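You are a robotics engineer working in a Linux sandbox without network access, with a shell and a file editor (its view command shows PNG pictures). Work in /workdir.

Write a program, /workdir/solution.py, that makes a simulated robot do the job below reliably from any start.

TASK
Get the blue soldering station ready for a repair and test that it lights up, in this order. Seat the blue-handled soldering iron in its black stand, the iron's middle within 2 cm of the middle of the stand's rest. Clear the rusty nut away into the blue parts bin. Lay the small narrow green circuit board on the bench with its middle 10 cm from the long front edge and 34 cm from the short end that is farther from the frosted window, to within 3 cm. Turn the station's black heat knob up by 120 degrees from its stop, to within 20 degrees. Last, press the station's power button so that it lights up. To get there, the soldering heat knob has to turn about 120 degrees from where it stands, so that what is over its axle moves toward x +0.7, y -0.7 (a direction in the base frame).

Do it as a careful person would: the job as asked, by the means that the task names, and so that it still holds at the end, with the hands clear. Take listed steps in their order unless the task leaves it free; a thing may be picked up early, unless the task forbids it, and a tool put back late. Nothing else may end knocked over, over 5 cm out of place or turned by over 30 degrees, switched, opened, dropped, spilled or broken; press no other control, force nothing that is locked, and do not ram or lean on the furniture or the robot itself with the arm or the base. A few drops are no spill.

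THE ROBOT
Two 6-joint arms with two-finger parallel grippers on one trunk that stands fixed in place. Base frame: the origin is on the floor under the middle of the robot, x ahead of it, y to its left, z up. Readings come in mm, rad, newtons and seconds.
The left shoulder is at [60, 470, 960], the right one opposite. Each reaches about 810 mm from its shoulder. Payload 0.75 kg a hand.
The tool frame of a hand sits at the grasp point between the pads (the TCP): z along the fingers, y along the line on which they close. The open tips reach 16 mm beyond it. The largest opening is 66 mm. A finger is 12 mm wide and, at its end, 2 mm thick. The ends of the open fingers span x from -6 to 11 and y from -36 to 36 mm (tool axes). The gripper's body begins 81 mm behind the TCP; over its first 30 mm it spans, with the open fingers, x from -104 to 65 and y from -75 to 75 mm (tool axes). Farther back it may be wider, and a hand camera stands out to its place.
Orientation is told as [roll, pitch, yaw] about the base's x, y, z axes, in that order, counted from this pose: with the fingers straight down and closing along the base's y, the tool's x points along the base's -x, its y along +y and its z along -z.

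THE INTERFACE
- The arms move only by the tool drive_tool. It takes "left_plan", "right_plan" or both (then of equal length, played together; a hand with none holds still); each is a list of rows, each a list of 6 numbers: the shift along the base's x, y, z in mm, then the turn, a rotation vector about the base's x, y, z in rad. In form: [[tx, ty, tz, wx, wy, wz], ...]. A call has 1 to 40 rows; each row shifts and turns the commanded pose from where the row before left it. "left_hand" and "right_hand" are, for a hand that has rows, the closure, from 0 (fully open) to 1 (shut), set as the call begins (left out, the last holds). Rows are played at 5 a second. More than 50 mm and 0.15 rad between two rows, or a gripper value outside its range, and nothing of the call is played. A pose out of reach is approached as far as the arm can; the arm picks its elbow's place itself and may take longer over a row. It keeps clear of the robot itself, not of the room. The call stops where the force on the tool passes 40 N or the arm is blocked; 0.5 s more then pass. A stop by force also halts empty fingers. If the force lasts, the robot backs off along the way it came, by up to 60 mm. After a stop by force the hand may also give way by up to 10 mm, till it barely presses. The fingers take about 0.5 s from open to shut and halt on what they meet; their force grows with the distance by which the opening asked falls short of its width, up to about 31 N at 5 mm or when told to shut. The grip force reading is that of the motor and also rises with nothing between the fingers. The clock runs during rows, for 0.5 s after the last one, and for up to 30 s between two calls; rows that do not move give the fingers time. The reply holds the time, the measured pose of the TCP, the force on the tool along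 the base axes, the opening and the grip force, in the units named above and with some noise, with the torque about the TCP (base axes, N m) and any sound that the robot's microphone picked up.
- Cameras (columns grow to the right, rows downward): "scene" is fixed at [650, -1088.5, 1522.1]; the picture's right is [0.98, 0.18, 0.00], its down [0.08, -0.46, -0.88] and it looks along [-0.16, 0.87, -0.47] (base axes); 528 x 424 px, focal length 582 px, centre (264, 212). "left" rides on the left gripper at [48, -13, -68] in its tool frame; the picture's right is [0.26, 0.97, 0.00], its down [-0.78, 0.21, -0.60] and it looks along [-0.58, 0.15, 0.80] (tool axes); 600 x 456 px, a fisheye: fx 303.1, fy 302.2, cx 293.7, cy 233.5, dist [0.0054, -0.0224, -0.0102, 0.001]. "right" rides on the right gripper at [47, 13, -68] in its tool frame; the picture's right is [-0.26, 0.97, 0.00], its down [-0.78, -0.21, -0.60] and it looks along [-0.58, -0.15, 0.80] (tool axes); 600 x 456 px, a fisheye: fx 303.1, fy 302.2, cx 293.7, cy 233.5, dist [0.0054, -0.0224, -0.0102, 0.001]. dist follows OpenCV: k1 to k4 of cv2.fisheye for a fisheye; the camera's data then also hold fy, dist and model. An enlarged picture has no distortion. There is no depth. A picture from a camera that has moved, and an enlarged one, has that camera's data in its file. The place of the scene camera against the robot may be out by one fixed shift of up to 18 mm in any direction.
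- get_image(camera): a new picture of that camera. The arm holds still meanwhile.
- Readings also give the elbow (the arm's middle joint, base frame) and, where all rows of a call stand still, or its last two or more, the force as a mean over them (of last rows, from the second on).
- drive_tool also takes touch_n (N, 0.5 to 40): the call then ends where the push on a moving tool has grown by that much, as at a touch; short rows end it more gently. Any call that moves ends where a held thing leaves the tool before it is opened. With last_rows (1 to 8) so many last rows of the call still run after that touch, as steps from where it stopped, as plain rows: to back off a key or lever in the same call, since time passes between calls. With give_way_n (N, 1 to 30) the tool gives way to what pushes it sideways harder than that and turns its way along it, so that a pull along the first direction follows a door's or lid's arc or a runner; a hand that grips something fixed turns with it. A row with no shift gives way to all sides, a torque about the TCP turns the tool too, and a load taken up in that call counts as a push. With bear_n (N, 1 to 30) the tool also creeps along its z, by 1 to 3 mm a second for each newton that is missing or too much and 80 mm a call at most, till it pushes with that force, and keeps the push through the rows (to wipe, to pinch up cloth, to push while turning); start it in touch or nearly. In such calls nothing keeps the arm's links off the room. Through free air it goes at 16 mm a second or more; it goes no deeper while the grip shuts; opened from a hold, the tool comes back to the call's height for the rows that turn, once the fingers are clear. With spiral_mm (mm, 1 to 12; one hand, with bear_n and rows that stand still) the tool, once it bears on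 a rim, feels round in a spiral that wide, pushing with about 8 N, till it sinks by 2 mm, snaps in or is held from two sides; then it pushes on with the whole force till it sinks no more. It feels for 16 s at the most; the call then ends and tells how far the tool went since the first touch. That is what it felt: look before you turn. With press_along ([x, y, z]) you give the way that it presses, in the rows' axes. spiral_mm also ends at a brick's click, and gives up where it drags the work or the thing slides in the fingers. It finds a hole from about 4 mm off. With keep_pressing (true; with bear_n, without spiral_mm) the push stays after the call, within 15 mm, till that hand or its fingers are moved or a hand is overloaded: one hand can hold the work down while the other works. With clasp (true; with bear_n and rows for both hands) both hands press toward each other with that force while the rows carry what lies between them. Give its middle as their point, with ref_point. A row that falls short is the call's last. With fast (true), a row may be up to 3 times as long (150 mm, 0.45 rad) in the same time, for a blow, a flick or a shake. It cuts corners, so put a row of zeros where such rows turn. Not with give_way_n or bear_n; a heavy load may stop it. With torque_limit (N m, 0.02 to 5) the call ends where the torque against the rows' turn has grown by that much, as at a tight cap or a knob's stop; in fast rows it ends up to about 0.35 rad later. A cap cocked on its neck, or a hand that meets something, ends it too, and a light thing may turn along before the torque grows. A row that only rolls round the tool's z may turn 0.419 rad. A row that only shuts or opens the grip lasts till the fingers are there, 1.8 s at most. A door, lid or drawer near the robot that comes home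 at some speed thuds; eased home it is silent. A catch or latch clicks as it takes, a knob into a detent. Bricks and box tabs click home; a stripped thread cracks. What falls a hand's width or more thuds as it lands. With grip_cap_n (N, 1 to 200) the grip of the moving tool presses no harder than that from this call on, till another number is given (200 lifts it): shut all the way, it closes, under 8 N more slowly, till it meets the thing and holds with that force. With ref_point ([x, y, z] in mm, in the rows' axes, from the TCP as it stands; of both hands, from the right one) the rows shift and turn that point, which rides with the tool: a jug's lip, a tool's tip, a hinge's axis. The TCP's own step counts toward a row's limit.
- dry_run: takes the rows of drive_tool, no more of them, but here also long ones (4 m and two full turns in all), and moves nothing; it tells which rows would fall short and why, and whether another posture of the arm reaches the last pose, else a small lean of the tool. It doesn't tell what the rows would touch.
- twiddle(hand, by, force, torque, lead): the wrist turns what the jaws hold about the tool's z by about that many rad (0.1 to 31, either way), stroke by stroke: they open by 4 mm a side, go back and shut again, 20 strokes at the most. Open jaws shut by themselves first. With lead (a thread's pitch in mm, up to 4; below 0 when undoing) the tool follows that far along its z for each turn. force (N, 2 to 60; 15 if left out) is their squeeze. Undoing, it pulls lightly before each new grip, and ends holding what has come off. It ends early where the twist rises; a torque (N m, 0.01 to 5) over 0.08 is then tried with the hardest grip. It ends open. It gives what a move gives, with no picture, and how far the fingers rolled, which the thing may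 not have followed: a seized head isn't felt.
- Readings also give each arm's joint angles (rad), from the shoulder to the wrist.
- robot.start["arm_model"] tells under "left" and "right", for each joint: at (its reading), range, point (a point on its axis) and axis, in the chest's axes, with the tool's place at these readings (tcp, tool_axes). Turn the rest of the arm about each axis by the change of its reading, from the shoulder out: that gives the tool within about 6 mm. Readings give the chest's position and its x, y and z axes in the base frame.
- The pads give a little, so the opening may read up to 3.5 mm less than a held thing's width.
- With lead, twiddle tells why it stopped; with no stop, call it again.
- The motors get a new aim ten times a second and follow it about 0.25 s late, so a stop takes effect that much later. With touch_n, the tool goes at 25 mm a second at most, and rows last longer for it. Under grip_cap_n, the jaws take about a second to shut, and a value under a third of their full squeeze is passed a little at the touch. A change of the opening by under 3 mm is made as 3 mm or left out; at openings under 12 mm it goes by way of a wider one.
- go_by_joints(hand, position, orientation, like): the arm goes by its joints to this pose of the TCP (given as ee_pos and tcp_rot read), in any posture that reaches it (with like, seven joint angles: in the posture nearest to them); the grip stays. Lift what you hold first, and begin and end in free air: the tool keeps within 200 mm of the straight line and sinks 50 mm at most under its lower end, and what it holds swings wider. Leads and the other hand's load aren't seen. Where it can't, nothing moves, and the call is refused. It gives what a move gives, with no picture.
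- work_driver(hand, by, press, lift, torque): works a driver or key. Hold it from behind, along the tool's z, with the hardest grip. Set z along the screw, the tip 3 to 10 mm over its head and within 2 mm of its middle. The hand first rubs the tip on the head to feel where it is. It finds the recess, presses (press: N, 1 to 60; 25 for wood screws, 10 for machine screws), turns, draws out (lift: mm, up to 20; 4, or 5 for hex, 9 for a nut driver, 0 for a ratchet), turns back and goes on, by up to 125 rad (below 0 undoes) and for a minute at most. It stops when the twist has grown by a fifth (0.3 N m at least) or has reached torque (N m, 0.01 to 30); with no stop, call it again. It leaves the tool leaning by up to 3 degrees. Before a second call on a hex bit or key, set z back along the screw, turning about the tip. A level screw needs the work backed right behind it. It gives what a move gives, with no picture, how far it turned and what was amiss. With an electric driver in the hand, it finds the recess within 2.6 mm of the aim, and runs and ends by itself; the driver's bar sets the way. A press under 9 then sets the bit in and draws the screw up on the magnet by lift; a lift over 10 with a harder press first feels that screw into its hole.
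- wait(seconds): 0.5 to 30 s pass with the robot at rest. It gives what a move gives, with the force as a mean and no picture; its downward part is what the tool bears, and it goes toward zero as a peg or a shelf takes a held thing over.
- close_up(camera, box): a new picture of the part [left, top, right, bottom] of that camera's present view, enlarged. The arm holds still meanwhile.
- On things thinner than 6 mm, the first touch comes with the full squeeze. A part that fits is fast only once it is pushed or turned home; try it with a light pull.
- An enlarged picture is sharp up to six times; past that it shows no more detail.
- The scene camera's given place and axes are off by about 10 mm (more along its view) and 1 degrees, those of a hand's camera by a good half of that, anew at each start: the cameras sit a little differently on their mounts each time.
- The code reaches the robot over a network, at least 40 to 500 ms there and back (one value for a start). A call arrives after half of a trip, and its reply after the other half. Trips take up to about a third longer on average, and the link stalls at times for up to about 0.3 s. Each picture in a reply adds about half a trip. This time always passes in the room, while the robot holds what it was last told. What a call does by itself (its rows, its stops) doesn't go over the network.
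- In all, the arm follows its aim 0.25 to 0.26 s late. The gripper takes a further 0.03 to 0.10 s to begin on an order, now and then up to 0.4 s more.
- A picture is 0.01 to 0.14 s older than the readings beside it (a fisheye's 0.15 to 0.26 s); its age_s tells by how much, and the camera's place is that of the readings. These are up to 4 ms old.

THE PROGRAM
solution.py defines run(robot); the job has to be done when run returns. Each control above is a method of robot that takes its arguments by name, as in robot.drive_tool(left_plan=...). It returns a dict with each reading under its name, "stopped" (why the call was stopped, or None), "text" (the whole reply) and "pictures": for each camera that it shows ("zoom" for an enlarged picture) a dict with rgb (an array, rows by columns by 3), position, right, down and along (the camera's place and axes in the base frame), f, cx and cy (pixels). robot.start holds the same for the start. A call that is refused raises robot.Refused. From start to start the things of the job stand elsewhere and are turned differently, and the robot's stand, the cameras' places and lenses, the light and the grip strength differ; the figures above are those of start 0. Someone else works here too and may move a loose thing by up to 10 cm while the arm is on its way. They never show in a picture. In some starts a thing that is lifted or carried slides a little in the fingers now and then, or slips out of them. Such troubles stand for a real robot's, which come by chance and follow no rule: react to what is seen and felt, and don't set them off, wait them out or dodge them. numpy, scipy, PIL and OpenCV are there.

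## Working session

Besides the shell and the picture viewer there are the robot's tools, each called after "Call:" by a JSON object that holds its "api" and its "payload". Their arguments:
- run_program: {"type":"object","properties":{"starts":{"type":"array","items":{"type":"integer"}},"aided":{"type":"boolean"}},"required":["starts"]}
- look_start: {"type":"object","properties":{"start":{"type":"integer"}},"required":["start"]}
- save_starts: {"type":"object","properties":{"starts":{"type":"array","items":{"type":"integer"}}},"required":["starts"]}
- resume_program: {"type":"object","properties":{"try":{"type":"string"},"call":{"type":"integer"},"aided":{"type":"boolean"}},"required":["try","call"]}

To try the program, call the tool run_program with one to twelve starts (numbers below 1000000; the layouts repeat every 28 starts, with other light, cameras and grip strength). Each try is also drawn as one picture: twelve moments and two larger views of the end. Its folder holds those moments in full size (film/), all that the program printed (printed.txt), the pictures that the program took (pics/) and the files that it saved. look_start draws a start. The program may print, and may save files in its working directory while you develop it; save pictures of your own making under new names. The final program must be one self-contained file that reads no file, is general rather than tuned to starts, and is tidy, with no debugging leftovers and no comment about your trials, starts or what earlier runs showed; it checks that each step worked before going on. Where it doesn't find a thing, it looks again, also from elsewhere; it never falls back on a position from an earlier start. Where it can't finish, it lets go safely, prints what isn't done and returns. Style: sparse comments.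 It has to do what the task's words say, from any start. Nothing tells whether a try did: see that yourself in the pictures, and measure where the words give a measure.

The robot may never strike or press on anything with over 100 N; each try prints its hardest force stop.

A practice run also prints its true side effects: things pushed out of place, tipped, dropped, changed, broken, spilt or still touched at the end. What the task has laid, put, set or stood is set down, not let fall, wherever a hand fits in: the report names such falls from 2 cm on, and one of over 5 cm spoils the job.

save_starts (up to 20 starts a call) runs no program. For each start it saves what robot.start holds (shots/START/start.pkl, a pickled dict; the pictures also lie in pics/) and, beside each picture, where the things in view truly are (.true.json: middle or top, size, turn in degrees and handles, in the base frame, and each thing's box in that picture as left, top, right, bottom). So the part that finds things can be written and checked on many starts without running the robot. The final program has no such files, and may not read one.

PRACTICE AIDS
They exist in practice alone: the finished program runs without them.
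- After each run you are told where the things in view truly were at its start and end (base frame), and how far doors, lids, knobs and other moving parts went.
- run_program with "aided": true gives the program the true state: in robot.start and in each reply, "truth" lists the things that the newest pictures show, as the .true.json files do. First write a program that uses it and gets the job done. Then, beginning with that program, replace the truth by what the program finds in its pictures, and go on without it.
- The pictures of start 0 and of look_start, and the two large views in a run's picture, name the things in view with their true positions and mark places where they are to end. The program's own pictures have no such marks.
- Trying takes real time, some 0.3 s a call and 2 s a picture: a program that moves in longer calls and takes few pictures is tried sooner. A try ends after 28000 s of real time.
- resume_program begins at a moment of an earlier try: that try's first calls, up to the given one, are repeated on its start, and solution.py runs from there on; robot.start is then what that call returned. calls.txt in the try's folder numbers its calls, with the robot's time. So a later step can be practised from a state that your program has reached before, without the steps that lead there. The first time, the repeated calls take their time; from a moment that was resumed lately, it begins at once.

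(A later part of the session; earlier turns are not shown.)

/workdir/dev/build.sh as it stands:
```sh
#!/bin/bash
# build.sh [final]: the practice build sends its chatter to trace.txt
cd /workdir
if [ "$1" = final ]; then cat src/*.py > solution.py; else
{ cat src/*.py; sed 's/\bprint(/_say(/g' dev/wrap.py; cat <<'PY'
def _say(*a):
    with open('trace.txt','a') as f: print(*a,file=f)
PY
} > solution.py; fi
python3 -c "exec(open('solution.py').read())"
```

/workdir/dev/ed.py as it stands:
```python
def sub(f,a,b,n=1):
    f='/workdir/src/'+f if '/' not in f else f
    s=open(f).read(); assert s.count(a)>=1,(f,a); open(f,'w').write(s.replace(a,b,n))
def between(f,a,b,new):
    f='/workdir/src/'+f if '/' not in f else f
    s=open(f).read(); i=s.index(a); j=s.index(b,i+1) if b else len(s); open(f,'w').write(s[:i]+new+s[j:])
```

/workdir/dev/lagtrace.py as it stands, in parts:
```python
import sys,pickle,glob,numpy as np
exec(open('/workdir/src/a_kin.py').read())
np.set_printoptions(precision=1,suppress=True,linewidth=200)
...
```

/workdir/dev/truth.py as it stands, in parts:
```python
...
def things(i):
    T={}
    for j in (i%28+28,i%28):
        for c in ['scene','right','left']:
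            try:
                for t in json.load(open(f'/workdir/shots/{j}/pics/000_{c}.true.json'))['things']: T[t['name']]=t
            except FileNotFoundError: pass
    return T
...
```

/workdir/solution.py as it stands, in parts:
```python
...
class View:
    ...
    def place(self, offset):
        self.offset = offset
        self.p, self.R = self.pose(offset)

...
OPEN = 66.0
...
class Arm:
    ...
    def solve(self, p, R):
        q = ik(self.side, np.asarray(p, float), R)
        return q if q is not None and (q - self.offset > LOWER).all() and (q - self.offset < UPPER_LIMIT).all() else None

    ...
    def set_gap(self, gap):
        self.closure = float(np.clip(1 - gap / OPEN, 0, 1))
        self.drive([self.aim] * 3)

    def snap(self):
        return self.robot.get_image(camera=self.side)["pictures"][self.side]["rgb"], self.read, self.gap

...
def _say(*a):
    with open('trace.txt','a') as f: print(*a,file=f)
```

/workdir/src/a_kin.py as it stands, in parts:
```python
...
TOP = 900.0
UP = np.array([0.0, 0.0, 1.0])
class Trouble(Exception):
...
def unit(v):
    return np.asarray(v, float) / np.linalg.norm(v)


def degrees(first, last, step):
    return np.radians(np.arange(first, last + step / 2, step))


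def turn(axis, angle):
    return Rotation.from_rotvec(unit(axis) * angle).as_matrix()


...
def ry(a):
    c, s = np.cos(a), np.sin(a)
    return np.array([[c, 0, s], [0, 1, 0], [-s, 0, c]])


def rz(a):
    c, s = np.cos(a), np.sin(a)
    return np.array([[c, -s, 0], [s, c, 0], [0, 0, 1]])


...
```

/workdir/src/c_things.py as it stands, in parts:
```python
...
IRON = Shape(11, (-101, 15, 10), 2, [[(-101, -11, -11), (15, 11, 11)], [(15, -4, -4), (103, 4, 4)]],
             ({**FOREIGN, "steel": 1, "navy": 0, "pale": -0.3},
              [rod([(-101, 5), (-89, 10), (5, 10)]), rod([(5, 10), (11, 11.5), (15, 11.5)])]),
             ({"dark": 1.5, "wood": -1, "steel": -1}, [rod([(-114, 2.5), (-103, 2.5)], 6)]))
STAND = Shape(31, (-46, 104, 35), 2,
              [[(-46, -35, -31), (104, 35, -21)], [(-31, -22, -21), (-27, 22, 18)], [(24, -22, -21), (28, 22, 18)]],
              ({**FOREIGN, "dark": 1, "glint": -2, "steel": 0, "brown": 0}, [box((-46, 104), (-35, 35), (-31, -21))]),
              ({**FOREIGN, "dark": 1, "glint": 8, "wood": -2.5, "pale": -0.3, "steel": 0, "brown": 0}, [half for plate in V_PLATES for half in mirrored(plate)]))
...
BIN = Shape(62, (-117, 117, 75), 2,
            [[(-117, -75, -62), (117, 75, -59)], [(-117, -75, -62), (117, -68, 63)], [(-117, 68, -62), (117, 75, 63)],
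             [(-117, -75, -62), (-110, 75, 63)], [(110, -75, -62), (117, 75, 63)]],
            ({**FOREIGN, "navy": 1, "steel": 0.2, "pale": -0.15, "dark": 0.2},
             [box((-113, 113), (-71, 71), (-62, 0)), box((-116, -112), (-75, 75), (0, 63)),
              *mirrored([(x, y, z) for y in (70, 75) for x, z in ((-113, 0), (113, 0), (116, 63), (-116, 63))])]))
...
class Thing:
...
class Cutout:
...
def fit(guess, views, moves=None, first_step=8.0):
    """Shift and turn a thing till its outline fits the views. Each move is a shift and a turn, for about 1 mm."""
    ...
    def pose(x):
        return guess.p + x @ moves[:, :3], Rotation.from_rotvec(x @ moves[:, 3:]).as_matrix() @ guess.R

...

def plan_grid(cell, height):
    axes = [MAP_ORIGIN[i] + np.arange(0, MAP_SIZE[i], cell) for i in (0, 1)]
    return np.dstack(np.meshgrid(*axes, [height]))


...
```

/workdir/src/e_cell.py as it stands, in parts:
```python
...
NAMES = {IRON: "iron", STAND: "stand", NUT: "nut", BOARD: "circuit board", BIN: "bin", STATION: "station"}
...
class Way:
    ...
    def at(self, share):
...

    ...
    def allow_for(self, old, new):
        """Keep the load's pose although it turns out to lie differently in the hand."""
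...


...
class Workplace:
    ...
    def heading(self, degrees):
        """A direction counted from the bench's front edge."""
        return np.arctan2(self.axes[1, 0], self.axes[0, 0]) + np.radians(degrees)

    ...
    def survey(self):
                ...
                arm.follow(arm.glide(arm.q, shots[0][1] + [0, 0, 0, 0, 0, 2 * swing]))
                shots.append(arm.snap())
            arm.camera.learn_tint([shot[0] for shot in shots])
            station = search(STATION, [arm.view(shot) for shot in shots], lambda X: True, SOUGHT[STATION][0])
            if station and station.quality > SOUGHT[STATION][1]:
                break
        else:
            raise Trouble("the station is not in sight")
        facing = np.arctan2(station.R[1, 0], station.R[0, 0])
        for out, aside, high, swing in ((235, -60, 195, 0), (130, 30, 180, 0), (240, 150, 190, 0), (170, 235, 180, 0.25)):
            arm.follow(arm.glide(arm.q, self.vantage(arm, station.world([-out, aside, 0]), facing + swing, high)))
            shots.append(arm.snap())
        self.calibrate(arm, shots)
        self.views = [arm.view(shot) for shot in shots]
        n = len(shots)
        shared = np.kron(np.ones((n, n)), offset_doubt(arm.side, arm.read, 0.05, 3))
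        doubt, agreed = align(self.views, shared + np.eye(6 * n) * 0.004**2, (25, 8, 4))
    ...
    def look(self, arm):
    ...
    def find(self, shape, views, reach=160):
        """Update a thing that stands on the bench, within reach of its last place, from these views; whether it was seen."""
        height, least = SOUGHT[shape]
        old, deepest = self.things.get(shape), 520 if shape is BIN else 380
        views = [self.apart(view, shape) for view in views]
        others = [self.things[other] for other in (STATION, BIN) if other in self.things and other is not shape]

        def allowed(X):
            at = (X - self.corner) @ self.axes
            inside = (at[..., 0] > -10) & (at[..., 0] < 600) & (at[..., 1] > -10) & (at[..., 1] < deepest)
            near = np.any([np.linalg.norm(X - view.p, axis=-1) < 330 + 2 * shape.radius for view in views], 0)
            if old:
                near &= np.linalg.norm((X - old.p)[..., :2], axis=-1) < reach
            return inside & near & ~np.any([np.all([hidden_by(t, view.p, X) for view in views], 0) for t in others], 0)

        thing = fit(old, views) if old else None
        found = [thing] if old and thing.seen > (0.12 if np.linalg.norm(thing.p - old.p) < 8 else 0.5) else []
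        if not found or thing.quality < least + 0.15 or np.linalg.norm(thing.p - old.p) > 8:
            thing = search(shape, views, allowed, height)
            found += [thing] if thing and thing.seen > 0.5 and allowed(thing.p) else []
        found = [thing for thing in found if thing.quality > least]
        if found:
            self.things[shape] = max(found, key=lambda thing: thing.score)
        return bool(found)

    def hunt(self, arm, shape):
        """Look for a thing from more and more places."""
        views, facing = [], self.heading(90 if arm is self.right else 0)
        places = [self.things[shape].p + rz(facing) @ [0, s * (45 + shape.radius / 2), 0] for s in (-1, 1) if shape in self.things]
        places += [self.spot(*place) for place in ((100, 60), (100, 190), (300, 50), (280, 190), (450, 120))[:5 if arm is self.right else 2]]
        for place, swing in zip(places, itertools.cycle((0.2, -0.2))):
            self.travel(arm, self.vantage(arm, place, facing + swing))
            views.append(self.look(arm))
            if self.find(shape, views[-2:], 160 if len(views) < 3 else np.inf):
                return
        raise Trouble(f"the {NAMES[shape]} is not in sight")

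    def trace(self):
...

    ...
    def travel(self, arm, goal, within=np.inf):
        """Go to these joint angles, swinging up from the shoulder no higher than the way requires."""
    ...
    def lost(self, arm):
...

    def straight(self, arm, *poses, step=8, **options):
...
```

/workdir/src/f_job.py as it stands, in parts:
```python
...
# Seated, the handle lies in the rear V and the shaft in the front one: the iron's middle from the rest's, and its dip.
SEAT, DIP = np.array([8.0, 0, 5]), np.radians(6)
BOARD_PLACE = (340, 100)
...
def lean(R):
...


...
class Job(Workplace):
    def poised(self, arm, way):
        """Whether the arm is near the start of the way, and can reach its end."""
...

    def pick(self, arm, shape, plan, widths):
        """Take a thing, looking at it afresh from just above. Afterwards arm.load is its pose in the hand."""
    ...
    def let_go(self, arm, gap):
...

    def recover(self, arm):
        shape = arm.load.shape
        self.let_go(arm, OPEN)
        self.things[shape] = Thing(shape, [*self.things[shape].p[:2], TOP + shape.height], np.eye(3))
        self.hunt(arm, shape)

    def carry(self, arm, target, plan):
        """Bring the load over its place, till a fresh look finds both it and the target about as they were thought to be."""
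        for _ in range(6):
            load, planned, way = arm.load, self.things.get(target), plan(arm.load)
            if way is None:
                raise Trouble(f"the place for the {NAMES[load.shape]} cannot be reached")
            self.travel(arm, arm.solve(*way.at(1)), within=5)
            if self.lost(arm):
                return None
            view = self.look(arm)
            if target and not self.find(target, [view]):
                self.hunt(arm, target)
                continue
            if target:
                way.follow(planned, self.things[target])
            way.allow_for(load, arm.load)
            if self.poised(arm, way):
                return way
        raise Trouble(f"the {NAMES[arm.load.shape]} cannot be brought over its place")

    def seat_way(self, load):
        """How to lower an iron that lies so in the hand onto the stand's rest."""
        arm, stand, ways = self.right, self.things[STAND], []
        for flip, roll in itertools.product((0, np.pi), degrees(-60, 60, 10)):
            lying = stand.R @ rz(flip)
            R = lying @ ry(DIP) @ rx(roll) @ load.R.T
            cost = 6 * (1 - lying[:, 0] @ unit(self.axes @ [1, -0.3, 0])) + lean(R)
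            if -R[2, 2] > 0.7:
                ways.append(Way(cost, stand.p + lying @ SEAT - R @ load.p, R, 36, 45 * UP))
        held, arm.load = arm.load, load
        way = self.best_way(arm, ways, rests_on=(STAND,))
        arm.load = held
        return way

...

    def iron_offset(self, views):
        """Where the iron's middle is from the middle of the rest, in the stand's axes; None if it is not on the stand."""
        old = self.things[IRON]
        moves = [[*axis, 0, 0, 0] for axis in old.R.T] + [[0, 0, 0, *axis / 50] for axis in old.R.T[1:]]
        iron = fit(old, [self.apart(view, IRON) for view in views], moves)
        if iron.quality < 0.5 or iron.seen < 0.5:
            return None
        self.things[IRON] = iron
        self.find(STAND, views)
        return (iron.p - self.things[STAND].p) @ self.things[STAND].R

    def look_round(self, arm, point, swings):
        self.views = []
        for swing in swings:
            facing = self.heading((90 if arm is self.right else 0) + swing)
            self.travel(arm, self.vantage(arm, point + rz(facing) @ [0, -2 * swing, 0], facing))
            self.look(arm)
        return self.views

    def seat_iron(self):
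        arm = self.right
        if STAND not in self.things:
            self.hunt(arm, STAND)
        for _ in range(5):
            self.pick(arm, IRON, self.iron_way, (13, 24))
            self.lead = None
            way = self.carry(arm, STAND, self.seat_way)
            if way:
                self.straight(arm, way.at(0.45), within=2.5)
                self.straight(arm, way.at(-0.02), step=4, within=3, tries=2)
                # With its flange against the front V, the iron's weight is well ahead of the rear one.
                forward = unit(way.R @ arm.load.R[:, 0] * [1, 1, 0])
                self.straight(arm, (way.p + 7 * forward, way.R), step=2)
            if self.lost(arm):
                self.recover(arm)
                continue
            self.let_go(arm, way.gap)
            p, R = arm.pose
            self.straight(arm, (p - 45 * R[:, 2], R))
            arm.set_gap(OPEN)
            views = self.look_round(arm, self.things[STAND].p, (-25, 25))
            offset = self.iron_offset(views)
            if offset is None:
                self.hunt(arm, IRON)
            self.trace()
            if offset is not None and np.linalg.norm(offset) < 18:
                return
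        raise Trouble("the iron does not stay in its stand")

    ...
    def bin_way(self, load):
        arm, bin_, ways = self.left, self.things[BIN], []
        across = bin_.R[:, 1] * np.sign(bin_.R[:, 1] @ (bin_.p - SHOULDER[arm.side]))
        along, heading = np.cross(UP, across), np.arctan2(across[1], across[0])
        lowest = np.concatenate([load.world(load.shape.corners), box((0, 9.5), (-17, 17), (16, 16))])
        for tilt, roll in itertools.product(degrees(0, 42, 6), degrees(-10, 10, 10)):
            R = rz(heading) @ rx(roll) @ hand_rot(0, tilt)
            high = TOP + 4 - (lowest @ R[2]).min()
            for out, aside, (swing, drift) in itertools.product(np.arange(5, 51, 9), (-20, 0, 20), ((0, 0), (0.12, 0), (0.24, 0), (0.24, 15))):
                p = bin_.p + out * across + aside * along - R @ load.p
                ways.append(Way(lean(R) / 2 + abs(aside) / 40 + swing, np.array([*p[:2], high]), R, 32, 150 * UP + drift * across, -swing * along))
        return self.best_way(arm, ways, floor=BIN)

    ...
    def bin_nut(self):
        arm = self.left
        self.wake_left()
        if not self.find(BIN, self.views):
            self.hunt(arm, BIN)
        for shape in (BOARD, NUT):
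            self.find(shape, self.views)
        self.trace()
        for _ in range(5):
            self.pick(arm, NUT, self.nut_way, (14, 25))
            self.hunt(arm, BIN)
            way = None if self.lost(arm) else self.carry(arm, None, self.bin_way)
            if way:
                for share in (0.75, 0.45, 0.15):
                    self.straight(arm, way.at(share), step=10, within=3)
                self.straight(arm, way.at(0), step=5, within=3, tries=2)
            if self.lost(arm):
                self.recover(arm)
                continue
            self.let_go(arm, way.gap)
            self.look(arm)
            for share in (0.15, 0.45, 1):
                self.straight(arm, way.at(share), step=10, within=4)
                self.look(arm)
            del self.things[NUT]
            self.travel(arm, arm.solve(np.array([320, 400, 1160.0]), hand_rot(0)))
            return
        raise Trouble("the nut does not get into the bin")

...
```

```bash
cd /workdir && python3 - <<'E'
exec(open('dev/ed.py').read())
sub('c_things.py','def plan_grid(','''def fit_seated(stand, views):
    """The best fit of the iron with its handle in one of the stand's Vs, either way round, nose down or tail down."""
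    fits = []
    for flip, (ahead, dip) in itertools.product((0, np.pi), ((40, 0.1), (22, -0.3))):
        lying = stand.R @ rz(flip)
        R = lying @ ry(dip)
        lever = ahead * R[:, 0]
        moves = [[*R[:, 0], 0, 0, 0]] + [[*np.cross(axis, lever) / 50, *axis / 50] for axis in (R[:, 1], UP)]
        fits.append(fit(Thing(IRON, stand.p + lying @ [-28, 0, 9] + lever, R), views, moves, 4.0))
    return max(fits, key=lambda thing: thing.score)


def plan_grid(''')
sub('e_cell.py','''        thing = fit(old, views) if old else None
''','''        if shape is IRON and old and STAND in self.things and np.linalg.norm(old.p - self.things[STAND].p) < 90:
            thing = fit_seated(self.things[STAND], views)
            if thing.quality > 0.6 and thing.seen > 0.3:
                self.things[IRON] = thing
                return True
        if old:
            old = Thing(shape, [*old.p[:2], TOP + shape.height], rz(bearing(old.R[:, 0])))
        thing = fit(old, views) if old else None
''')
sub('a_kin.py','def turn(axis','''def bearing(v):
    return np.arctan2(v[1], v[0])


def turn(axis''')
sub('e_cell.py','np.arctan2(self.axes[1, 0], self.axes[0, 0])','bearing(self.axes[:, 0])')
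sub('e_cell.py','np.arctan2(station.R[1, 0], station.R[0, 0])','bearing(station.R[:, 0])')
sub('e_cell.py','''        views, facing = [], self.heading(90 if arm is self.right else 0)
''','''        views, facing = [], bearing(-arm.pose[1][:, 0]) if arm.load else self.heading(90 if arm is self.right else 0)
''')
between('f_job.py','    def recover(','    def seat_way(','''    def recover(self, arm):
        shape = arm.load.shape
        self.let_go(arm, OPEN)
        self.hunt(arm, shape)

    def carry(self, arm, target, plan):
        """Bring the load over its place. The target is looked at from the side, since the hand hides it from there."""
        for _ in range(8):
            load, way = arm.load, plan(arm.load)
            if way is None:
                raise Trouble(f"the place for the {NAMES[load.shape]} cannot be reached")
            self.travel(arm, arm.solve(*way.at(1)), within=5)
            if self.lost(arm):
                return None
            self.look(arm)
            way.allow_for(load, arm.load)
            if target:
                planned = self.things[target]
                self.hunt(arm, target)
                target = target if np.linalg.norm(self.things[target].p - planned.p) > 30 else None
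            elif self.poised(arm, way):
                return way
        raise Trouble(f"the {NAMES[arm.load.shape]} cannot be brought over its place")

''')
sub('f_job.py','cost = 6 * (1 - lying[:, 0] @ unit(self.axes @ [1, -0.3, 0])) + lean(R)','cost = 15 * (1 - lying[:, 0] @ unit(self.axes @ [1, -0.8, 0])) + lean(R)')
between('f_job.py','    def iron_offset(','    def look_round(','''    def iron_offset(self, views):
        """Where the iron's middle is from the middle of the rest, in the stand's axes; None if it is not in sight."""
        self.find(STAND, views)
        stand = self.things[STAND]
        return (self.things[IRON].p - stand.p) @ stand.R if self.find(IRON, views) else None

''')
sub('f_job.py','np.array([8.0, 0, 5])','np.array([6.0, 0, 5])')
sub('f_job.py','way.p + 7 * forward','way.p + 9 * forward')
sub('f_job.py','''            self.hunt(arm, BIN)
            way = None if self.lost(arm) else self.carry(arm, None, self.bin_way)''','''            way = self.carry(arm, BIN, self.bin_way)''')
sub('f_job.py','np.arctan2(across[1], across[0])','bearing(across)')
E
cat > dev/exp_seat.py <<'E'
_WATCH=('soldering iron','iron stand')
def _run(robot):
    self=Job(robot); self.survey(); arm=self.right
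    self.pick(arm, IRON, self.iron_way, (13, 24))
    self.lead = None
    way = self.carry(arm, STAND, self.seat_way)
    self.straight(arm, way.at(0.45), within=2.5)
    self.straight(arm, way.at(-0.02), step=4, within=3, tries=2)
    forward = unit(way.R @ arm.load.R[:, 0] * [1, 1, 0])
    self.straight(arm, (way.p + 9 * forward, way.R), step=2)
    _say('HELD'); arm.snap()
    self.let_go(arm, way.gap)
    _say('FREE'); arm.snap()
    p, R = arm.pose
    self.straight(arm, (p - 45 * R[:, 2], R))
    arm.set_gap(OPEN)
    _say('GONE')
    views = self.look_round(arm, self.things[STAND].p, (-25, 25))
    offset = self.iron_offset(views)
E
cat > dev/seatsum.py <<'E'
import sys,glob,pickle,re,numpy as np
def state(o):
    T={t['name']:t for t in o.get('truth',[])}
    if 'soldering iron' not in T or 'iron stand' not in T: return None
    i,s=T['soldering iron'],T['iron stand']; P=lambda t:np.array(t.get('centre') or t.get('top'))
    a=np.radians(s['yaw']+90); L=np.array([np.cos(a),np.sin(a),0]); b=np.radians(i['yaw']); N=np.array([np.cos(b),np.sin(b),0])
    f=np.sign(L@N); d=P(i)-P(s); A=L*f; Y=np.cross([0,0,1],A)
    return 's%3.0f y%3.0f z%3.0f d%4.1f skew%3.0f'%(d@A,d@Y,d[2],np.linalg.norm(d),np.degrees(np.arcsin(N@Y))), 'nose %4d tail-%s'%((i['yaw']+45+180)%360-180,'long ' if f<0 else 'short')
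for r in sys.argv[1:]:
    try: L=pickle.load(open(r+'/log.pkl','rb'))
    except Exception as e: print(r,'no log'); continue
    tr=open(r+'/trace.txt').read(); S=[state(o) for n,k,o in L if n=='get_image']
    m=re.findall(r'iron_offset (\[.*?\]|None)',tr); e=re.findall(r'(?:Trouble|Error): .*',tr)
    S=[S[-4],S[-3],S[-1]]
    print(r.split('/')[-1],len(L),S[-1] and S[-1][1],'|',*[(s[0] if s else '?')+' |' for s in S],m,'cost',re.findall(r'(?:iron|seat)_way cost (\d+)',tr),'stops',tr.count('STOP'),e[-1:] or '')
E
dev/build.sh && cat dev/exp_seat.py >> solution.py && echo ok
```

```text
ok
```

Call:
{"api": "run_program", "payload": {"starts": [1,2,3,5,7,8,11,12,16,19,20,23], "aided": true}}

```text
start 1: the program ran to its end; ended at 68 s after 35 calls; force stops 0; side effects: none; picture: runs/015_start1/film.png
truly, at the start (base frame, mm): soldering iron middle [604.0, -278.0, 911.0], turned -45.0 degrees; iron stand top [404.0, -146.0, 931.0], turned -8.0 degrees; rusty nut middle [407.0, 53.0, 906.0], turned -155.0 degrees; salvage bin middle [589.0, 167.0, 962.0], turned 128.0 degrees; green circuit board middle [321.0, -13.0, 903.0], turned 45.0 degrees; soldering heat knob middle [671.0, -73.0, 926.0], turned to 0.0 degrees (shut 0.0, open 240.0); soldering station power button middle [632.0, -27.0, 926.0], slid to -0.0 (shut 0.0, open 2.0); soldering iron stand middle [408.0, -117.0, 924.0], turned -8.0 degrees; soldering iron lead middle [529.0, -125.0, 907.0]
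truly, at the end (base frame, mm): soldering iron middle [403.0, -159.0, 936.0], turned -97.0 degrees; iron stand top [404.0, -146.0, 931.0], turned -8.0 degrees; rusty nut middle [407.0, 53.0, 906.0], turned -155.0 degrees; salvage bin middle [589.0, 167.0, 962.0], turned 128.0 degrees; green circuit board middle [321.0, -13.0, 903.0], turned 45.0 degrees; soldering heat knob middle [671.0, -73.0, 926.0], turned to 0.0 degrees (shut 0.0, open 240.0); soldering station power button middle [632.0, -27.0, 926.0], slid to -0.0 (shut 0.0, open 2.0); soldering iron stand middle [408.0, -117.0, 924.0], turned -8.0 degrees; soldering iron lead middle [458.0, -27.0, 921.0]; soldering station middle [711.0, 3.0, 947.0], turned -45.0 degrees; left test bench drawer middle [696.0, -211.0, 778.0], slid to 0.0 (shut 0.0, open 415.0)
truly, parts that move: soldering heat knob turns from 0 (shut) to 240 (open) degrees: 0 at the start, 0 to 0 on the way, 0 at the end; soldering station power button slides from 0 (shut) to 2 (open) mm: -0 at the start, -0 to -0 on the way, -0 at the end; left test bench drawer slides from 0 (shut) to 415 (open) mm: 0 at the start, 0 to 0 on the way, 0 at the end

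start 2: the program ran to its end; ended at 15 s after 11 calls; force stops 0; side effects: none; picture: runs/015_start2/film.png
truly, at the start (base frame, mm): soldering iron middle [695.0, -147.0, 911.0], turned -45.0 degrees; iron stand top [418.0, -145.0, 931.0], turned -44.0 degrees; rusty nut middle [491.0, -4.0, 906.0], turned -72.0 degrees; salvage bin middle [598.0, 112.0, 962.0], turned -43.0 degrees; green circuit board middle [363.0, -110.0, 903.0], turned 45.0 degrees; soldering heat knob middle [706.0, -108.0, 926.0], turned to 0.0 degrees (shut 0.0, open 240.0); soldering station power button middle [668.0, -62.0, 926.0], slid to -0.0 (shut 0.0, open 2.0); soldering iron stand middle [439.0, -124.0, 924.0], turned -44.0 degrees
truly, at the end (base frame, mm): soldering iron middle [695.0, -147.0, 911.0], turned -45.0 degrees; iron stand top [418.0, -145.0, 931.0], turned -44.0 degrees; rusty nut middle [491.0, -4.0, 906.0], turned -72.0 degrees; salvage bin middle [598.0, 112.0, 962.0], turned -43.0 degrees; green circuit board middle [363.0, -110.0, 903.0], turned 45.0 degrees; soldering heat knob middle [706.0, -108.0, 926.0], turned to 0.0 degrees (shut 0.0, open 240.0); soldering station power button middle [668.0, -62.0, 926.0], slid to -0.0 (shut 0.0, open 2.0); soldering iron stand middle [439.0, -124.0, 924.0], turned -44.0 degrees; soldering iron lead middle [613.0, -94.0, 913.0]; soldering station middle [746.0, -32.0, 947.0], turned -45.0 degrees
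truly, parts that move: soldering heat knob turns from 0 (shut) to 240 (open) degrees: 0 at the start, 0 to 0 on the way, 0 at the end; soldering station power button slides from 0 (shut) to 2 (open) mm: -0 at the start, -0 to -0 on the way, -0 at the end; left test bench drawer slides from 0 (shut) to 415 (open) mm: 0 at the start, 0 to 0 on the way, 0 at the end

start 3: the program ran to its end; ended at 72 s after 35 calls; force stops 0; side effects: none; picture: runs/015_start3/film.png
truly, at the start (base frame, mm): soldering iron middle [500.0, -376.0, 911.0], turned -45.0 degrees; iron stand top [354.0, -223.0, 931.0], turned 27.0 degrees; rusty nut middle [322.0, -33.0, 906.0], turned -150.0 degrees; salvage bin middle [535.0, 105.0, 962.0], turned -41.0 degrees; green circuit board middle [252.0, -132.0, 903.0], turned 45.0 degrees; soldering heat knob middle [600.0, -144.0, 926.0], turned to 0.0 degrees (shut 0.0, open 240.0); soldering station power button middle [562.0, -98.0, 926.0], slid to -0.0 (shut 0.0, open 2.0); soldering iron stand middle [340.0, -196.0, 924.0], turned 27.0 degrees; soldering iron lead middle [412.0, -102.0, 904.0]
truly, at the end (base frame, mm): soldering iron middle [361.0, -233.0, 939.0], turned -61.0 degrees; iron stand top [354.0, -223.0, 931.0], turned 27.0 degrees; rusty nut middle [321.0, -33.0, 906.0], turned -148.0 degrees; salvage bin middle [535.0, 105.0, 962.0], turned -41.0 degrees; green circuit board middle [252.0, -132.0, 903.0], turned 45.0 degrees; soldering heat knob middle [600.0, -144.0, 926.0], turned to 0.0 degrees (shut 0.0, open 240.0); soldering station power button middle [562.0, -98.0, 926.0], slid to -0.0 (shut 0.0, open 2.0); soldering iron stand middle [340.0, -196.0, 924.0], turned 27.0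 degrees; soldering iron lead middle [382.0, 0.0, 905.0]; soldering station middle [640.0, -67.0, 947.0], turned -45.0 degrees; left test bench drawer middle [625.0, -281.0, 778.0], slid to 0.0 (shut 0.0, open 415.0)
truly, parts that move: soldering heat knob turns from 0 (shut) to 240 (open) degrees: 0 at the start, 0 to 0 on the way, 0 at the end; soldering station power button slides from 0 (shut) to 2 (open) mm: -0 at the start, -0 to -0 on the way, -0 at the end; left test bench drawer slides from 0 (shut) to 415 (open) mm: 0 at the start, 0 to 0 on the way, 0 at the end

start 5: the program ran to its end; ended at 55 s after 20 calls; force stops 0; side effects: soldering iron is still touched; picture: runs/015_start5/film.png
truly, at the start (base frame, mm): soldering iron middle [533.0, -244.0, 911.0], turned -45.0 degrees; iron stand top [394.0, -109.0, 931.0], turned -55.0 degrees; rusty nut middle [449.0, 28.0, 906.0], turned -42.0 degrees; salvage bin middle [566.0, 113.0, 962.0], turned 135.0 degrees; green circuit board middle [317.0, -91.0, 903.0], turned 45.0 degrees; soldering heat knob middle [635.0, -108.0, 926.0], turned to 0.0 degrees (shut 0.0, open 240.0); soldering station power button middle [597.0, -62.0, 926.0], slid to -0.0 (shut 0.0, open 2.0)
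truly, at the end (base frame, mm): soldering iron middle [384.0, -113.0, 981.0], turned -145.0 degrees; iron stand top [395.0, -110.0, 931.0], turned -55.0 degrees; rusty nut middle [449.0, 28.0, 906.0], turned -42.0 degrees; salvage bin middle [566.0, 113.0, 962.0], turned 135.0 degrees; green circuit board middle [317.0, -91.0, 903.0], turned 45.0 degrees; soldering heat knob middle [635.0, -108.0, 926.0], turned to 0.0 degrees (shut 0.0, open 240.0); soldering station power button middle [597.0, -62.0, 926.0], slid to -0.0 (shut 0.0, open 2.0); soldering iron stand middle [420.0, -93.0, 924.0], turned -55.0 degrees; soldering iron lead middle [454.0, -62.0, 934.0]; soldering station middle [675.0, -32.0, 947.0], turned -45.0 degrees; soldering station cord middle [752.0, 119.0, 916.0]
truly, parts that move: soldering heat knob turns from 0 (shut) to 240 (open) degrees: 0 at the start, 0 to 0 on the way, 0 at the end; soldering station power button slides from 0 (shut) to 2 (open) mm: -0 at the start, -0 to -0 on the way, -0 at the end

start 7: the program ran to its end; ended at 72 s after 35 calls; force stops 0; side effects: none; picture: runs/015_start7/film.png
truly, at the start (base frame, mm): soldering iron middle [490.0, -297.0, 911.0], turned -45.0 degrees; iron stand top [321.0, -200.0, 931.0], turned 54.0 degrees; rusty nut middle [364.0, -45.0, 906.0], turned -112.0 degrees; salvage bin middle [530.0, 78.0, 962.0], turned 135.0 degrees; green circuit board middle [282.0, -46.0, 903.0], turned 45.0 degrees; soldering heat knob middle [600.0, -144.0, 926.0], turned to 0.0 degrees (shut 0.0, open 240.0); soldering station power button middle [562.0, -98.0, 926.0], slid to -0.0 (shut 0.0, open 2.0); soldering iron stand middle [297.0, -182.0, 924.0],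 turned 54.0 degrees; soldering iron lead middle [455.0, -174.0, 909.0]
truly, at the end (base frame, mm): soldering iron middle [331.0, -208.0, 936.0], turned -37.0 degrees; iron stand top [321.0, -200.0, 931.0], turned 54.0 degrees; rusty nut middle [364.0, -45.0, 906.0], turned -112.0 degrees; salvage bin middle [530.0, 78.0, 962.0], turned 135.0 degrees; green circuit board middle [282.0, -46.0, 903.0], turned 45.0 degrees; soldering heat knob middle [600.0, -144.0, 926.0], turned to 0.0 degrees (shut 0.0, open 240.0); soldering station power button middle [562.0, -98.0, 926.0], slid to -0.0 (shut 0.0, open 2.0); soldering iron lead middle [366.0, -135.0, 933.0]; soldering iron stand middle [297.0, -182.0, 924.0], turned 54.0 degrees; soldering station middle [640.0, -67.0, 947.0], turned -45.0 degrees; left test bench drawer middle [625.0, -281.0, 778.0], slid to 0.0 (shut 0.0, open 415.0)
truly, parts that move: soldering heat knob turns from 0 (shut) to 240 (open) degrees: 0 at the start, 0 to 0 on the way, 0 at the end; soldering station power button slides from 0 (shut) to 2 (open) mm: -0 at the start, -0 to -0 on the way, -0 at the end; left test bench drawer slides from 0 (shut) to 415 (open) mm: 0 at the start, 0 to 0 on the way, 0 at the end

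start 8: the program ran to its end; ended at 44 s after 18 calls; force stops 0; side effects: none; picture: runs/015_start8/film.png
truly, at the start (base frame, mm): soldering iron middle [597.0, -289.0, 911.0], turned -45.0 degrees; iron stand top [469.0, -54.0, 931.0], turned 153.0 degrees; rusty nut middle [470.0, 132.0, 906.0], turned -177.0 degrees; salvage bin middle [616.0, 204.0, 962.0], turned 134.0 degrees; green circuit board middle [402.0, 36.0, 903.0], turned 45.0 degrees; test bench top top [1054.0, -318.0, 900.0], turned -45.0 degrees; soldering heat knob middle [706.0, -38.0, 926.0], turned to 0.0 degrees (shut 0.0, open 240.0); soldering station power button middle [668.0, 9.0, 926.0], slid to -0.0 (shut 0.0, open 2.0)
truly, at the end (base frame, mm): soldering iron middle [599.0, -289.0, 911.0], turned -47.0 degrees; iron stand top [469.0, -54.0, 931.0], turned 153.0 degrees; rusty nut middle [470.0, 132.0, 906.0], turned -177.0 degrees; salvage bin middle [616.0, 204.0, 962.0], turned 134.0 degrees; green circuit board middle [402.0, 36.0, 903.0], turned 45.0 degrees; test bench top top [1054.0, -318.0, 900.0], turned -45.0 degrees; soldering heat knob middle [706.0, -38.0, 926.0], turned to 0.0 degrees (shut 0.0, open 240.0); soldering station power button middle [668.0, 9.0, 926.0], slid to -0.0 (shut 0.0, open 2.0); soldering iron lead middle [552.0, -103.0, 908.0]; soldering iron stand middle [455.0, -81.0, 924.0], turned 153.0 degrees; television main board middle [887.0, -371.0, 930.0], turned -45.0 degrees; soldering station middle [746.0, 39.0, 947.0], turned -45.0 degrees
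truly, parts that move: soldering heat knob turns from 0 (shut) to 240 (open) degrees: 0 at the start, 0 to 0 on the way, 0 at the end; soldering station power button slides from 0 (shut) to 2 (open) mm: -0 at the start, -0 to -0 on the way, -0 at the end; left test bench drawer slides from 0 (shut) to 415 (open) mm: 0 at the start, 0 to 0 on the way, 0 at the end

start 11: the program ran to its end; ended at 75 s after 40 calls; force stops 0; side effects: none; picture: runs/015_start11/film.png
truly, at the start (base frame, mm): soldering iron middle [589.0, -178.0, 911.0], turned -45.0 degrees; iron stand top [507.0, -32.0, 931.0], turned 132.0 degrees; rusty nut middle [392.0, 37.0, 906.0], turned -133.0 degrees; salvage bin middle [592.0, 175.0, 962.0], turned 136.0 degrees; green circuit board middle [346.0, -73.0, 903.0], turned 45.0 degrees; soldering heat knob middle [671.0, -73.0, 926.0], turned to 0.0 degrees (shut 0.0, open 240.0); soldering station power button middle [632.0, -27.0, 926.0], slid to -0.0 (shut 0.0, open 2.0)
truly, at the end (base frame, mm): soldering iron middle [499.0, -43.0, 938.0], turned -134.0 degrees; iron stand top [503.0, -36.0, 931.0], turned 132.0 degrees; rusty nut middle [392.0, 37.0, 906.0], turned -133.0 degrees; salvage bin middle [593.0, 184.0, 963.0], turned 137.0 degrees; green circuit board middle [347.0, -74.0, 903.0], turned 44.0 degrees; soldering heat knob middle [671.0, -73.0, 926.0], turned to 0.0 degrees (shut 0.0, open 240.0); soldering station power button middle [632.0, -27.0, 926.0], slid to -0.0 (shut 0.0, open 2.0); soldering iron stand middle [481.0, -56.0, 924.0], turned 132.0 degrees; soldering iron lead middle [509.0, 1.0, 929.0]; soldering station middle [711.0, 4.0, 947.0], turned -45.0 degrees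; soldering station cord middle [787.0, 154.0, 916.0]
truly, parts that move: soldering heat knob turns from 0 (shut) to 240 (open) degrees: 0 at the start, 0 to 0 on the way, 0 at the end; soldering station power button slides from 0 (shut) to 2 (open) mm: -0 at the start, -0 to -0 on the way, -0 at the end; left test bench drawer slides from 0 (shut) to 415 (open) mm: 0 at the start, 0 to 0 on the way, 0 at the end

start 12: the program ran to its end; ended at 120 s after 41 calls; force stops 0; side effects: soldering iron is still touched; picture: runs/015_start12/film.png
truly, at the start (base frame, mm): soldering iron middle [626.0, -374.0, 911.0], turned -44.0 degrees; iron stand top [529.0, -154.0, 931.0], turned -39.0 degrees; rusty nut middle [422.0, -21.0, 906.0], turned 1.0 degrees; salvage bin middle [607.0, 135.0, 962.0], turned 142.0 degrees; green circuit board middle [361.0, -60.0, 903.0], turned 45.0 degrees; soldering heat knob middle [706.0, -108.0, 926.0], turned to 0.0 degrees (shut 0.0, open 240.0); soldering station power button middle [668.0, -62.0, 926.0], slid to -0.0 (shut 0.0, open 2.0)
truly, at the end (base frame, mm): soldering iron middle [531.0, -151.0, 993.0], turned -129.0 degrees; iron stand top [529.0, -154.0, 931.0], turned -39.0 degrees; rusty nut middle [422.0, -21.0, 906.0], turned 1.0 degrees; salvage bin middle [607.0, 135.0, 962.0], turned 142.0 degrees; green circuit board middle [361.0, -60.0, 903.0], turned 45.0 degrees; soldering heat knob middle [706.0, -108.0, 926.0], turned to 0.0 degrees (shut 0.0, open 240.0); soldering station power button middle [668.0, -62.0, 926.0], slid to -0.0 (shut 0.0, open 2.0); soldering iron stand middle [548.0, -131.0, 924.0], turned -39.0 degrees; soldering iron lead middle [573.0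, -91.0, 929.0]; soldering station middle [746.0, -32.0, 947.0], turned -45.0 degrees; soldering station plug middle [803.0, 209.0, 940.0], turned 45.0 degrees
truly, parts that move: soldering heat knob turns from 0 (shut) to 240 (open) degrees: 0 at the start, 0 to 0 on the way, 0 at the end; soldering station power button slides from 0 (shut) to 2 (open) mm: -0 at the start, -0 to -0 on the way, -0 at the end; left test bench drawer slides from 0 (shut) to 415 (open) mm: 0 at the start, 0 to 0 on the way, 0 at the end

start 16: the program ran to its end; ended at 76 s after 35 calls; force stops 0; side effects: none; picture: runs/015_start16/film.png
truly, at the start (base frame, mm): soldering iron middle [530.0, -343.0, 911.0], turned -45.0 degrees; iron stand top [400.0, -141.0, 931.0], turned 139.0 degrees; rusty nut middle [457.0, -61.0, 906.0], turned 38.0 degrees; salvage bin middle [566.0, 113.0, 962.0], turned 135.0 degrees; green circuit board middle [383.0, -57.0, 903.0], turned 45.0 degrees; soldering heat knob middle [635.0, -109.0, 926.0], turned to 0.0 degrees (shut 0.0, open 240.0); soldering station power button middle [597.0, -62.0, 926.0], slid to -0.0 (shut 0.0, open 2.0); soldering iron stand middle [380.0, -164.0, 924.0], turned 139.0 degrees; soldering iron lead middle [445.0, -162.0, 904.0]
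truly, at the end (base frame, mm): soldering iron middle [395.0, -155.0, 946.0], turned -120.0 degrees; iron stand top [394.0, -146.0, 931.0], turned 141.0 degrees; rusty nut middle [457.0, -61.0, 906.0], turned 38.0 degrees; salvage bin middle [566.0, 113.0, 962.0], turned 135.0 degrees; green circuit board middle [383.0, -57.0, 903.0], turned 45.0 degrees; soldering heat knob middle [635.0, -109.0, 926.0], turned to 0.0 degrees (shut 0.0, open 240.0); soldering station power button middle [597.0, -62.0, 926.0], slid to -0.0 (shut 0.0, open 2.0); soldering iron stand middle [375.0, -170.0, 924.0], turned 141.0 degrees; soldering iron lead middle [448.0, -66.0, 919.0]; soldering station middle [675.0, -32.0, 947.0], turned -45.0 degrees
truly, parts that move: soldering heat knob turns from 0 (shut) to 240 (open) degrees: 0 at the start, 0 to 0 on the way, 0 at the end; soldering station power button slides from 0 (shut) to 2 (open) mm: -0 at the start, -0 to -0 on the way, -0 at the end

start 19: the program ran to its end; ended at 77 s after 35 calls; force stops 0; side effects: none; picture: runs/015_start19/film.png
truly, at the start (base frame, mm): soldering iron middle [576.0, -301.0, 911.0], turned -44.0 degrees; iron stand top [487.0, -20.0, 931.0], turned -106.0 degrees; rusty nut middle [388.0, 44.0, 906.0], turned 20.0 degrees; salvage bin middle [600.0, 188.0, 962.0], turned 135.0 degrees; green circuit board middle [329.0, -47.0, 903.0], turned 45.0 degrees; test bench top top [1018.0, -354.0, 900.0], turned -45.0 degrees; soldering heat knob middle [671.0, -73.0, 926.0], turned to 0.0 degrees (shut 0.0, open 240.0); soldering station power button middle [632.0, -27.0, 926.0], slid to -0.0 (shut 0.0, open 2.0); soldering iron lead middle [465.0, -92.0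, 906.0]; soldering iron stand middle [516.0, -28.0, 924.0], turned -106.0 degrees
truly, at the end (base frame, mm): soldering iron middle [504.0, -25.0, 942.0], turned -16.0 degrees; iron stand top [487.0, -20.0, 931.0], turned -106.0 degrees; rusty nut middle [388.0, 44.0, 906.0], turned 20.0 degrees; salvage bin middle [600.0, 188.0, 962.0], turned 135.0 degrees; green circuit board middle [324.0, -41.0, 903.0], turned 41.0 degrees; test bench top top [1018.0, -354.0, 900.0], turned -45.0 degrees; soldering heat knob middle [671.0, -73.0, 926.0], turned to 0.0 degrees (shut 0.0, open 240.0); soldering station power button middle [632.0, -27.0, 926.0], slid to -0.0 (shut 0.0, open 2.0); soldering iron lead middle [440.0, -35.0, 917.0]; soldering iron stand middle [516.0, -28.0, 924.0], turned -106.0 degrees; soldering station middle [711.0, 3.0, 947.0], turned -45.0 degrees; left test bench drawer middle [696.0, -211.0, 778.0], slid to 0.0 (shut 0.0, open 415.0); soldering station cord middle [787.0, 154.0, 916.0]
truly, parts that move: soldering heat knob turns from 0 (shut) to 240 (open) degrees: 0 at the start, 0 to 0 on the way, 0 at the end; soldering station power button slides from 0 (shut) to 2 (open) mm: -0 at the start, -0 to -0 on the way, -0 at the end; left test bench drawer slides from 0 (shut) to 415 (open) mm: 0 at the start, 0 to 0 on the way, 0 at the end

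start 20: the program ran to its end; ended at 83 s after 38 calls; force stops 0; side effects: none; picture: runs/015_start20/film.png
truly, at the start (base frame, mm): soldering iron middle [509.0, -286.0, 911.0], turned -45.0 degrees; iron stand top [452.0, -35.0, 931.0], turned 135.0 degrees; rusty nut middle [429.0, 44.0, 906.0], turned -124.0 degrees; salvage bin middle [566.0, 113.0, 962.0], turned 135.0 degrees; green circuit board middle [285.0, -60.0, 903.0], turned 45.0 degrees; soldering heat knob middle [635.0, -109.0, 926.0], turned to 0.0 degrees (shut 0.0, open 240.0); soldering station power button middle [597.0, -62.0, 926.0], slid to -0.0 (shut 0.0, open 2.0); soldering iron lead middle [473.0, -146.0, 908.0]; soldering iron stand middle [431.0, -57.0, 924.0], turned 135.0 degrees
truly, at the end (base frame, mm): soldering iron middle [462.0, -33.0, 940.0], turned 45.0 degrees; iron stand top [456.0, -39.0, 931.0], turned 135.0 degrees; rusty nut middle [429.0, 44.0, 906.0], turned -124.0 degrees; salvage bin middle [552.0, 140.0, 963.0], turned 125.0 degrees; green circuit board middle [285.0, -60.0, 903.0], turned 45.0 degrees; soldering heat knob middle [634.0, -102.0, 926.0], turned to 0.0 degrees (shut 0.0, open 240.0); soldering station power button middle [598.0, -54.0, 926.0], slid to -0.0 (shut 0.0, open 2.0); soldering iron lead middle [442.0, -85.0, 928.0]; soldering iron stand middle [435.0, -60.0, 924.0], turned 135.0 degrees; soldering station middle [678.0, -28.0, 947.0], turned -48.0 degrees; left test bench drawer middle [661.0, -246.0, 778.0], slid to 0.0 (shut 0.0, open 415.0); soldering station cord middle [754.0, 120.0, 916.0]; soldering station plug middle [732.0, 208.0, 940.0], turned 45.0 degrees
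truly, parts that move: soldering heat knob turns from 0 (shut) to 240 (open) degrees: 0 at the start, 0 to 0 on the way, 0 at the end; soldering station power button slides from 0 (shut) to 2 (open) mm: -0 at the start, -0 to -0 on the way, -0 at the end; left test bench drawer slides from 0 (shut) to 415 (open) mm: 0 at the start, 0 to 0 on the way, 0 at the end

start 23: the program ran to its end; ended at 75 s after 35 calls; force stops 0; side effects: none; picture: runs/015_start23/film.png
truly, at the start (base frame, mm): soldering iron middle [524.0, -340.0, 911.0], turned -45.0 degrees; iron stand top [378.0, -207.0, 931.0], turned 60.0 degrees; rusty nut middle [374.0, -80.0, 906.0], turned -136.0 degrees; salvage bin middle [495.0, 102.0, 962.0], turned 136.0 degrees; green circuit board middle [418.0, -86.0, 903.0], turned 45.0 degrees; soldering heat knob middle [600.0, -144.0, 926.0], turned to 0.0 degrees (shut 0.0, open 240.0); soldering station power button middle [562.0, -98.0, 926.0], slid to -0.0 (shut 0.0, open 2.0); soldering iron stand middle [352.0, -192.0, 924.0], turned 60.0 degrees; soldering iron lead middle [461.0, -139.0, 907.0]
truly, at the end (base frame, mm): soldering iron middle [388.0, -211.0, 938.0], turned -28.0 degrees; iron stand top [378.0, -207.0, 931.0], turned 60.0 degrees; rusty nut middle [374.0, -80.0, 906.0], turned -136.0 degrees; salvage bin middle [495.0, 102.0, 962.0], turned 136.0 degrees; green circuit board middle [415.0, -84.0, 903.0], turned 51.0 degrees; soldering heat knob middle [600.0, -144.0, 926.0], turned to 0.0 degrees (shut 0.0, open 240.0); soldering station power button middle [562.0, -98.0, 926.0], slid to -0.0 (shut 0.0, open 2.0); soldering iron stand middle [352.0, -192.0, 924.0], turned 60.0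 degrees; soldering iron lead middle [386.0, -96.0, 909.0]; soldering station middle [640.0, -67.0, 947.0], turned -45.0 degrees
truly, parts that move: soldering heat knob turns from 0 (shut) to 240 (open) degrees: 0 at the start, 0 to 0 on the way, 0 at the end; soldering station power button slides from 0 (shut) to 2 (open) mm: -0 at the start, -0 to -0 on the way, -0 at the end
```

```bash
cd /workdir; python3 dev/seatsum.py $(ls -d runs/015_* | sort -t t -k3 -n); for s in 2 5 8; do tail -n 5 runs/015_start$s/trace.txt | cut -c1-150; done
```

```text
015_start1 36 nose  -52 tail-long  | s 12 y -0 z  6 d13.6 skew  1 | s 13 y  1 z  5 d14.0 skew  1 | s 13 y  1 z  5 d14.0 skew  1 | ['[-10.8  -1.6   5.5]'] cost ['9', '1', '0'] stops 0 
015_start2 12 nose    0 tail-long  | s-191 y201 z-20 d277.7 skew 89 | s-191 y201 z-20 d277.7 skew 89 | s-191 y201 z-20 d277.7 skew 89 | [] cost [] stops 0 ['Trouble: the iron cannot be reached']
015_start3 36 nose  -16 tail-long  | s 12 y  2 z 10 d15.8 skew  0 | s 12 y  2 z  8 d14.6 skew  2 | s 12 y  2 z  8 d14.6 skew  2 | ['[-12.2  -2.    9.4]'] cost ['16', '1', '4'] stops 0 
015_start5 21 nose -100 tail-long  | s 36 y-190 z-20 d194.8 skew-80 | s 36 y-190 z-20 d194.8 skew-80 | s 11 y -4 z 50 d51.3 skew -0 | [] cost ['12', '11'] stops 0 ['Trouble: a place to look from is out of reach']
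015_start7 36 nose    8 tail-long  | s 13 y -1 z  8 d15.1 skew  0 | s 13 y -1 z  5 d13.7 skew -1 | s 13 y -1 z  5 d13.7 skew -1 | ['[-10.3   1.6   4.8]'] cost ['5', '5', '7'] stops 0 
015_start8 19 nose    0 tail-short | s151 y221 z-20 d268.3 skew 72 | s151 y221 z-20 d268.3 skew 72 | s151 y221 z-20 d268.3 skew 72 | [] cost ['7', '8'] stops 1 ["Error: 'NoneType' object has no attribute 'at'"]
015_start11 41 nose  -89 tail-short | s  8 y  0 z  9 d12.4 skew  0 | s  8 y  3 z  7 d10.7 skew  4 | s  8 y  3 z  7 d10.7 skew  4 | ['[ 7.2  3.2 -1. ]'] cost ['41', '29', '22', '26'] stops 0 
015_start12 42 nose  -84 tail-long  | s  2 y -1 z 53 d53.0 skew  1 | s -2 y  1 z 61 d61.0 skew  0 | s -4 y -0 z 62 d62.1 skew  0 | [] cost ['5', '4', '14', '40', '12', '31', '21', '91', '21'] stops 0 ['Trouble: the iron cannot be brought over its place']
015_start16 36 nose  -75 tail-short | s  8 y -1 z 10 d13.1 skew -2 | s  6 y  7 z 15 d17.6 skew 10 | s  6 y  6 z 15 d17.5 skew  9 | ['[ 6.8  5.2 15.2]'] cost ['5', '5', '5'] stops 0 
015_start19 36 nose   29 tail-short | s 16 y -5 z 17 d23.8 skew  1 | s 18 y -0 z 11 d20.9 skew -0 | s 18 y -0 z 11 d20.9 skew -0 | ['[17.  -2.4 11.3]'] cost ['13', '13', '14'] stops 0 
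015_start20 39 nose   90 tail-long  | s  8 y -2 z 12 d14.5 skew -2 | s  7 y  0 z  9 d11.4 skew  0 | s  8 y  0 z  9 d12.4 skew  0 | ['[-5.4  1.6 11.7]'] cost ['105', '103', '107'] stops 0 
015_start23 36 nose   17 tail-long  | s 11 y -1 z 10 d14.7 skew  1 | s 11 y  2 z  7 d12.8 skew  2 | s 11 y  2 z  7 d12.8 skew  2 | ['[-9.9 -3.2  6.4]'] cost ['6', '6', '6'] stops 0 
  File "solution.py", line 1048, in pick
    raise Trouble(f"the {NAMES[shape]} cannot be reached")
<run_path>.Trouble: the iron cannot be reached

calls 12 real 46 cpu 10
  File "solution.py", line 796, in vantage
    raise Trouble("a place to look from is out of reach")
<run_path>.Trouble: a place to look from is out of reach

calls 21 real 133 cpu 12
    self.straight(arm, way.at(0.45), within=2.5)
                       ^^^^^^
AttributeError: 'NoneType' object has no attribute 'at'

calls 19 real 79 cpu 10
```

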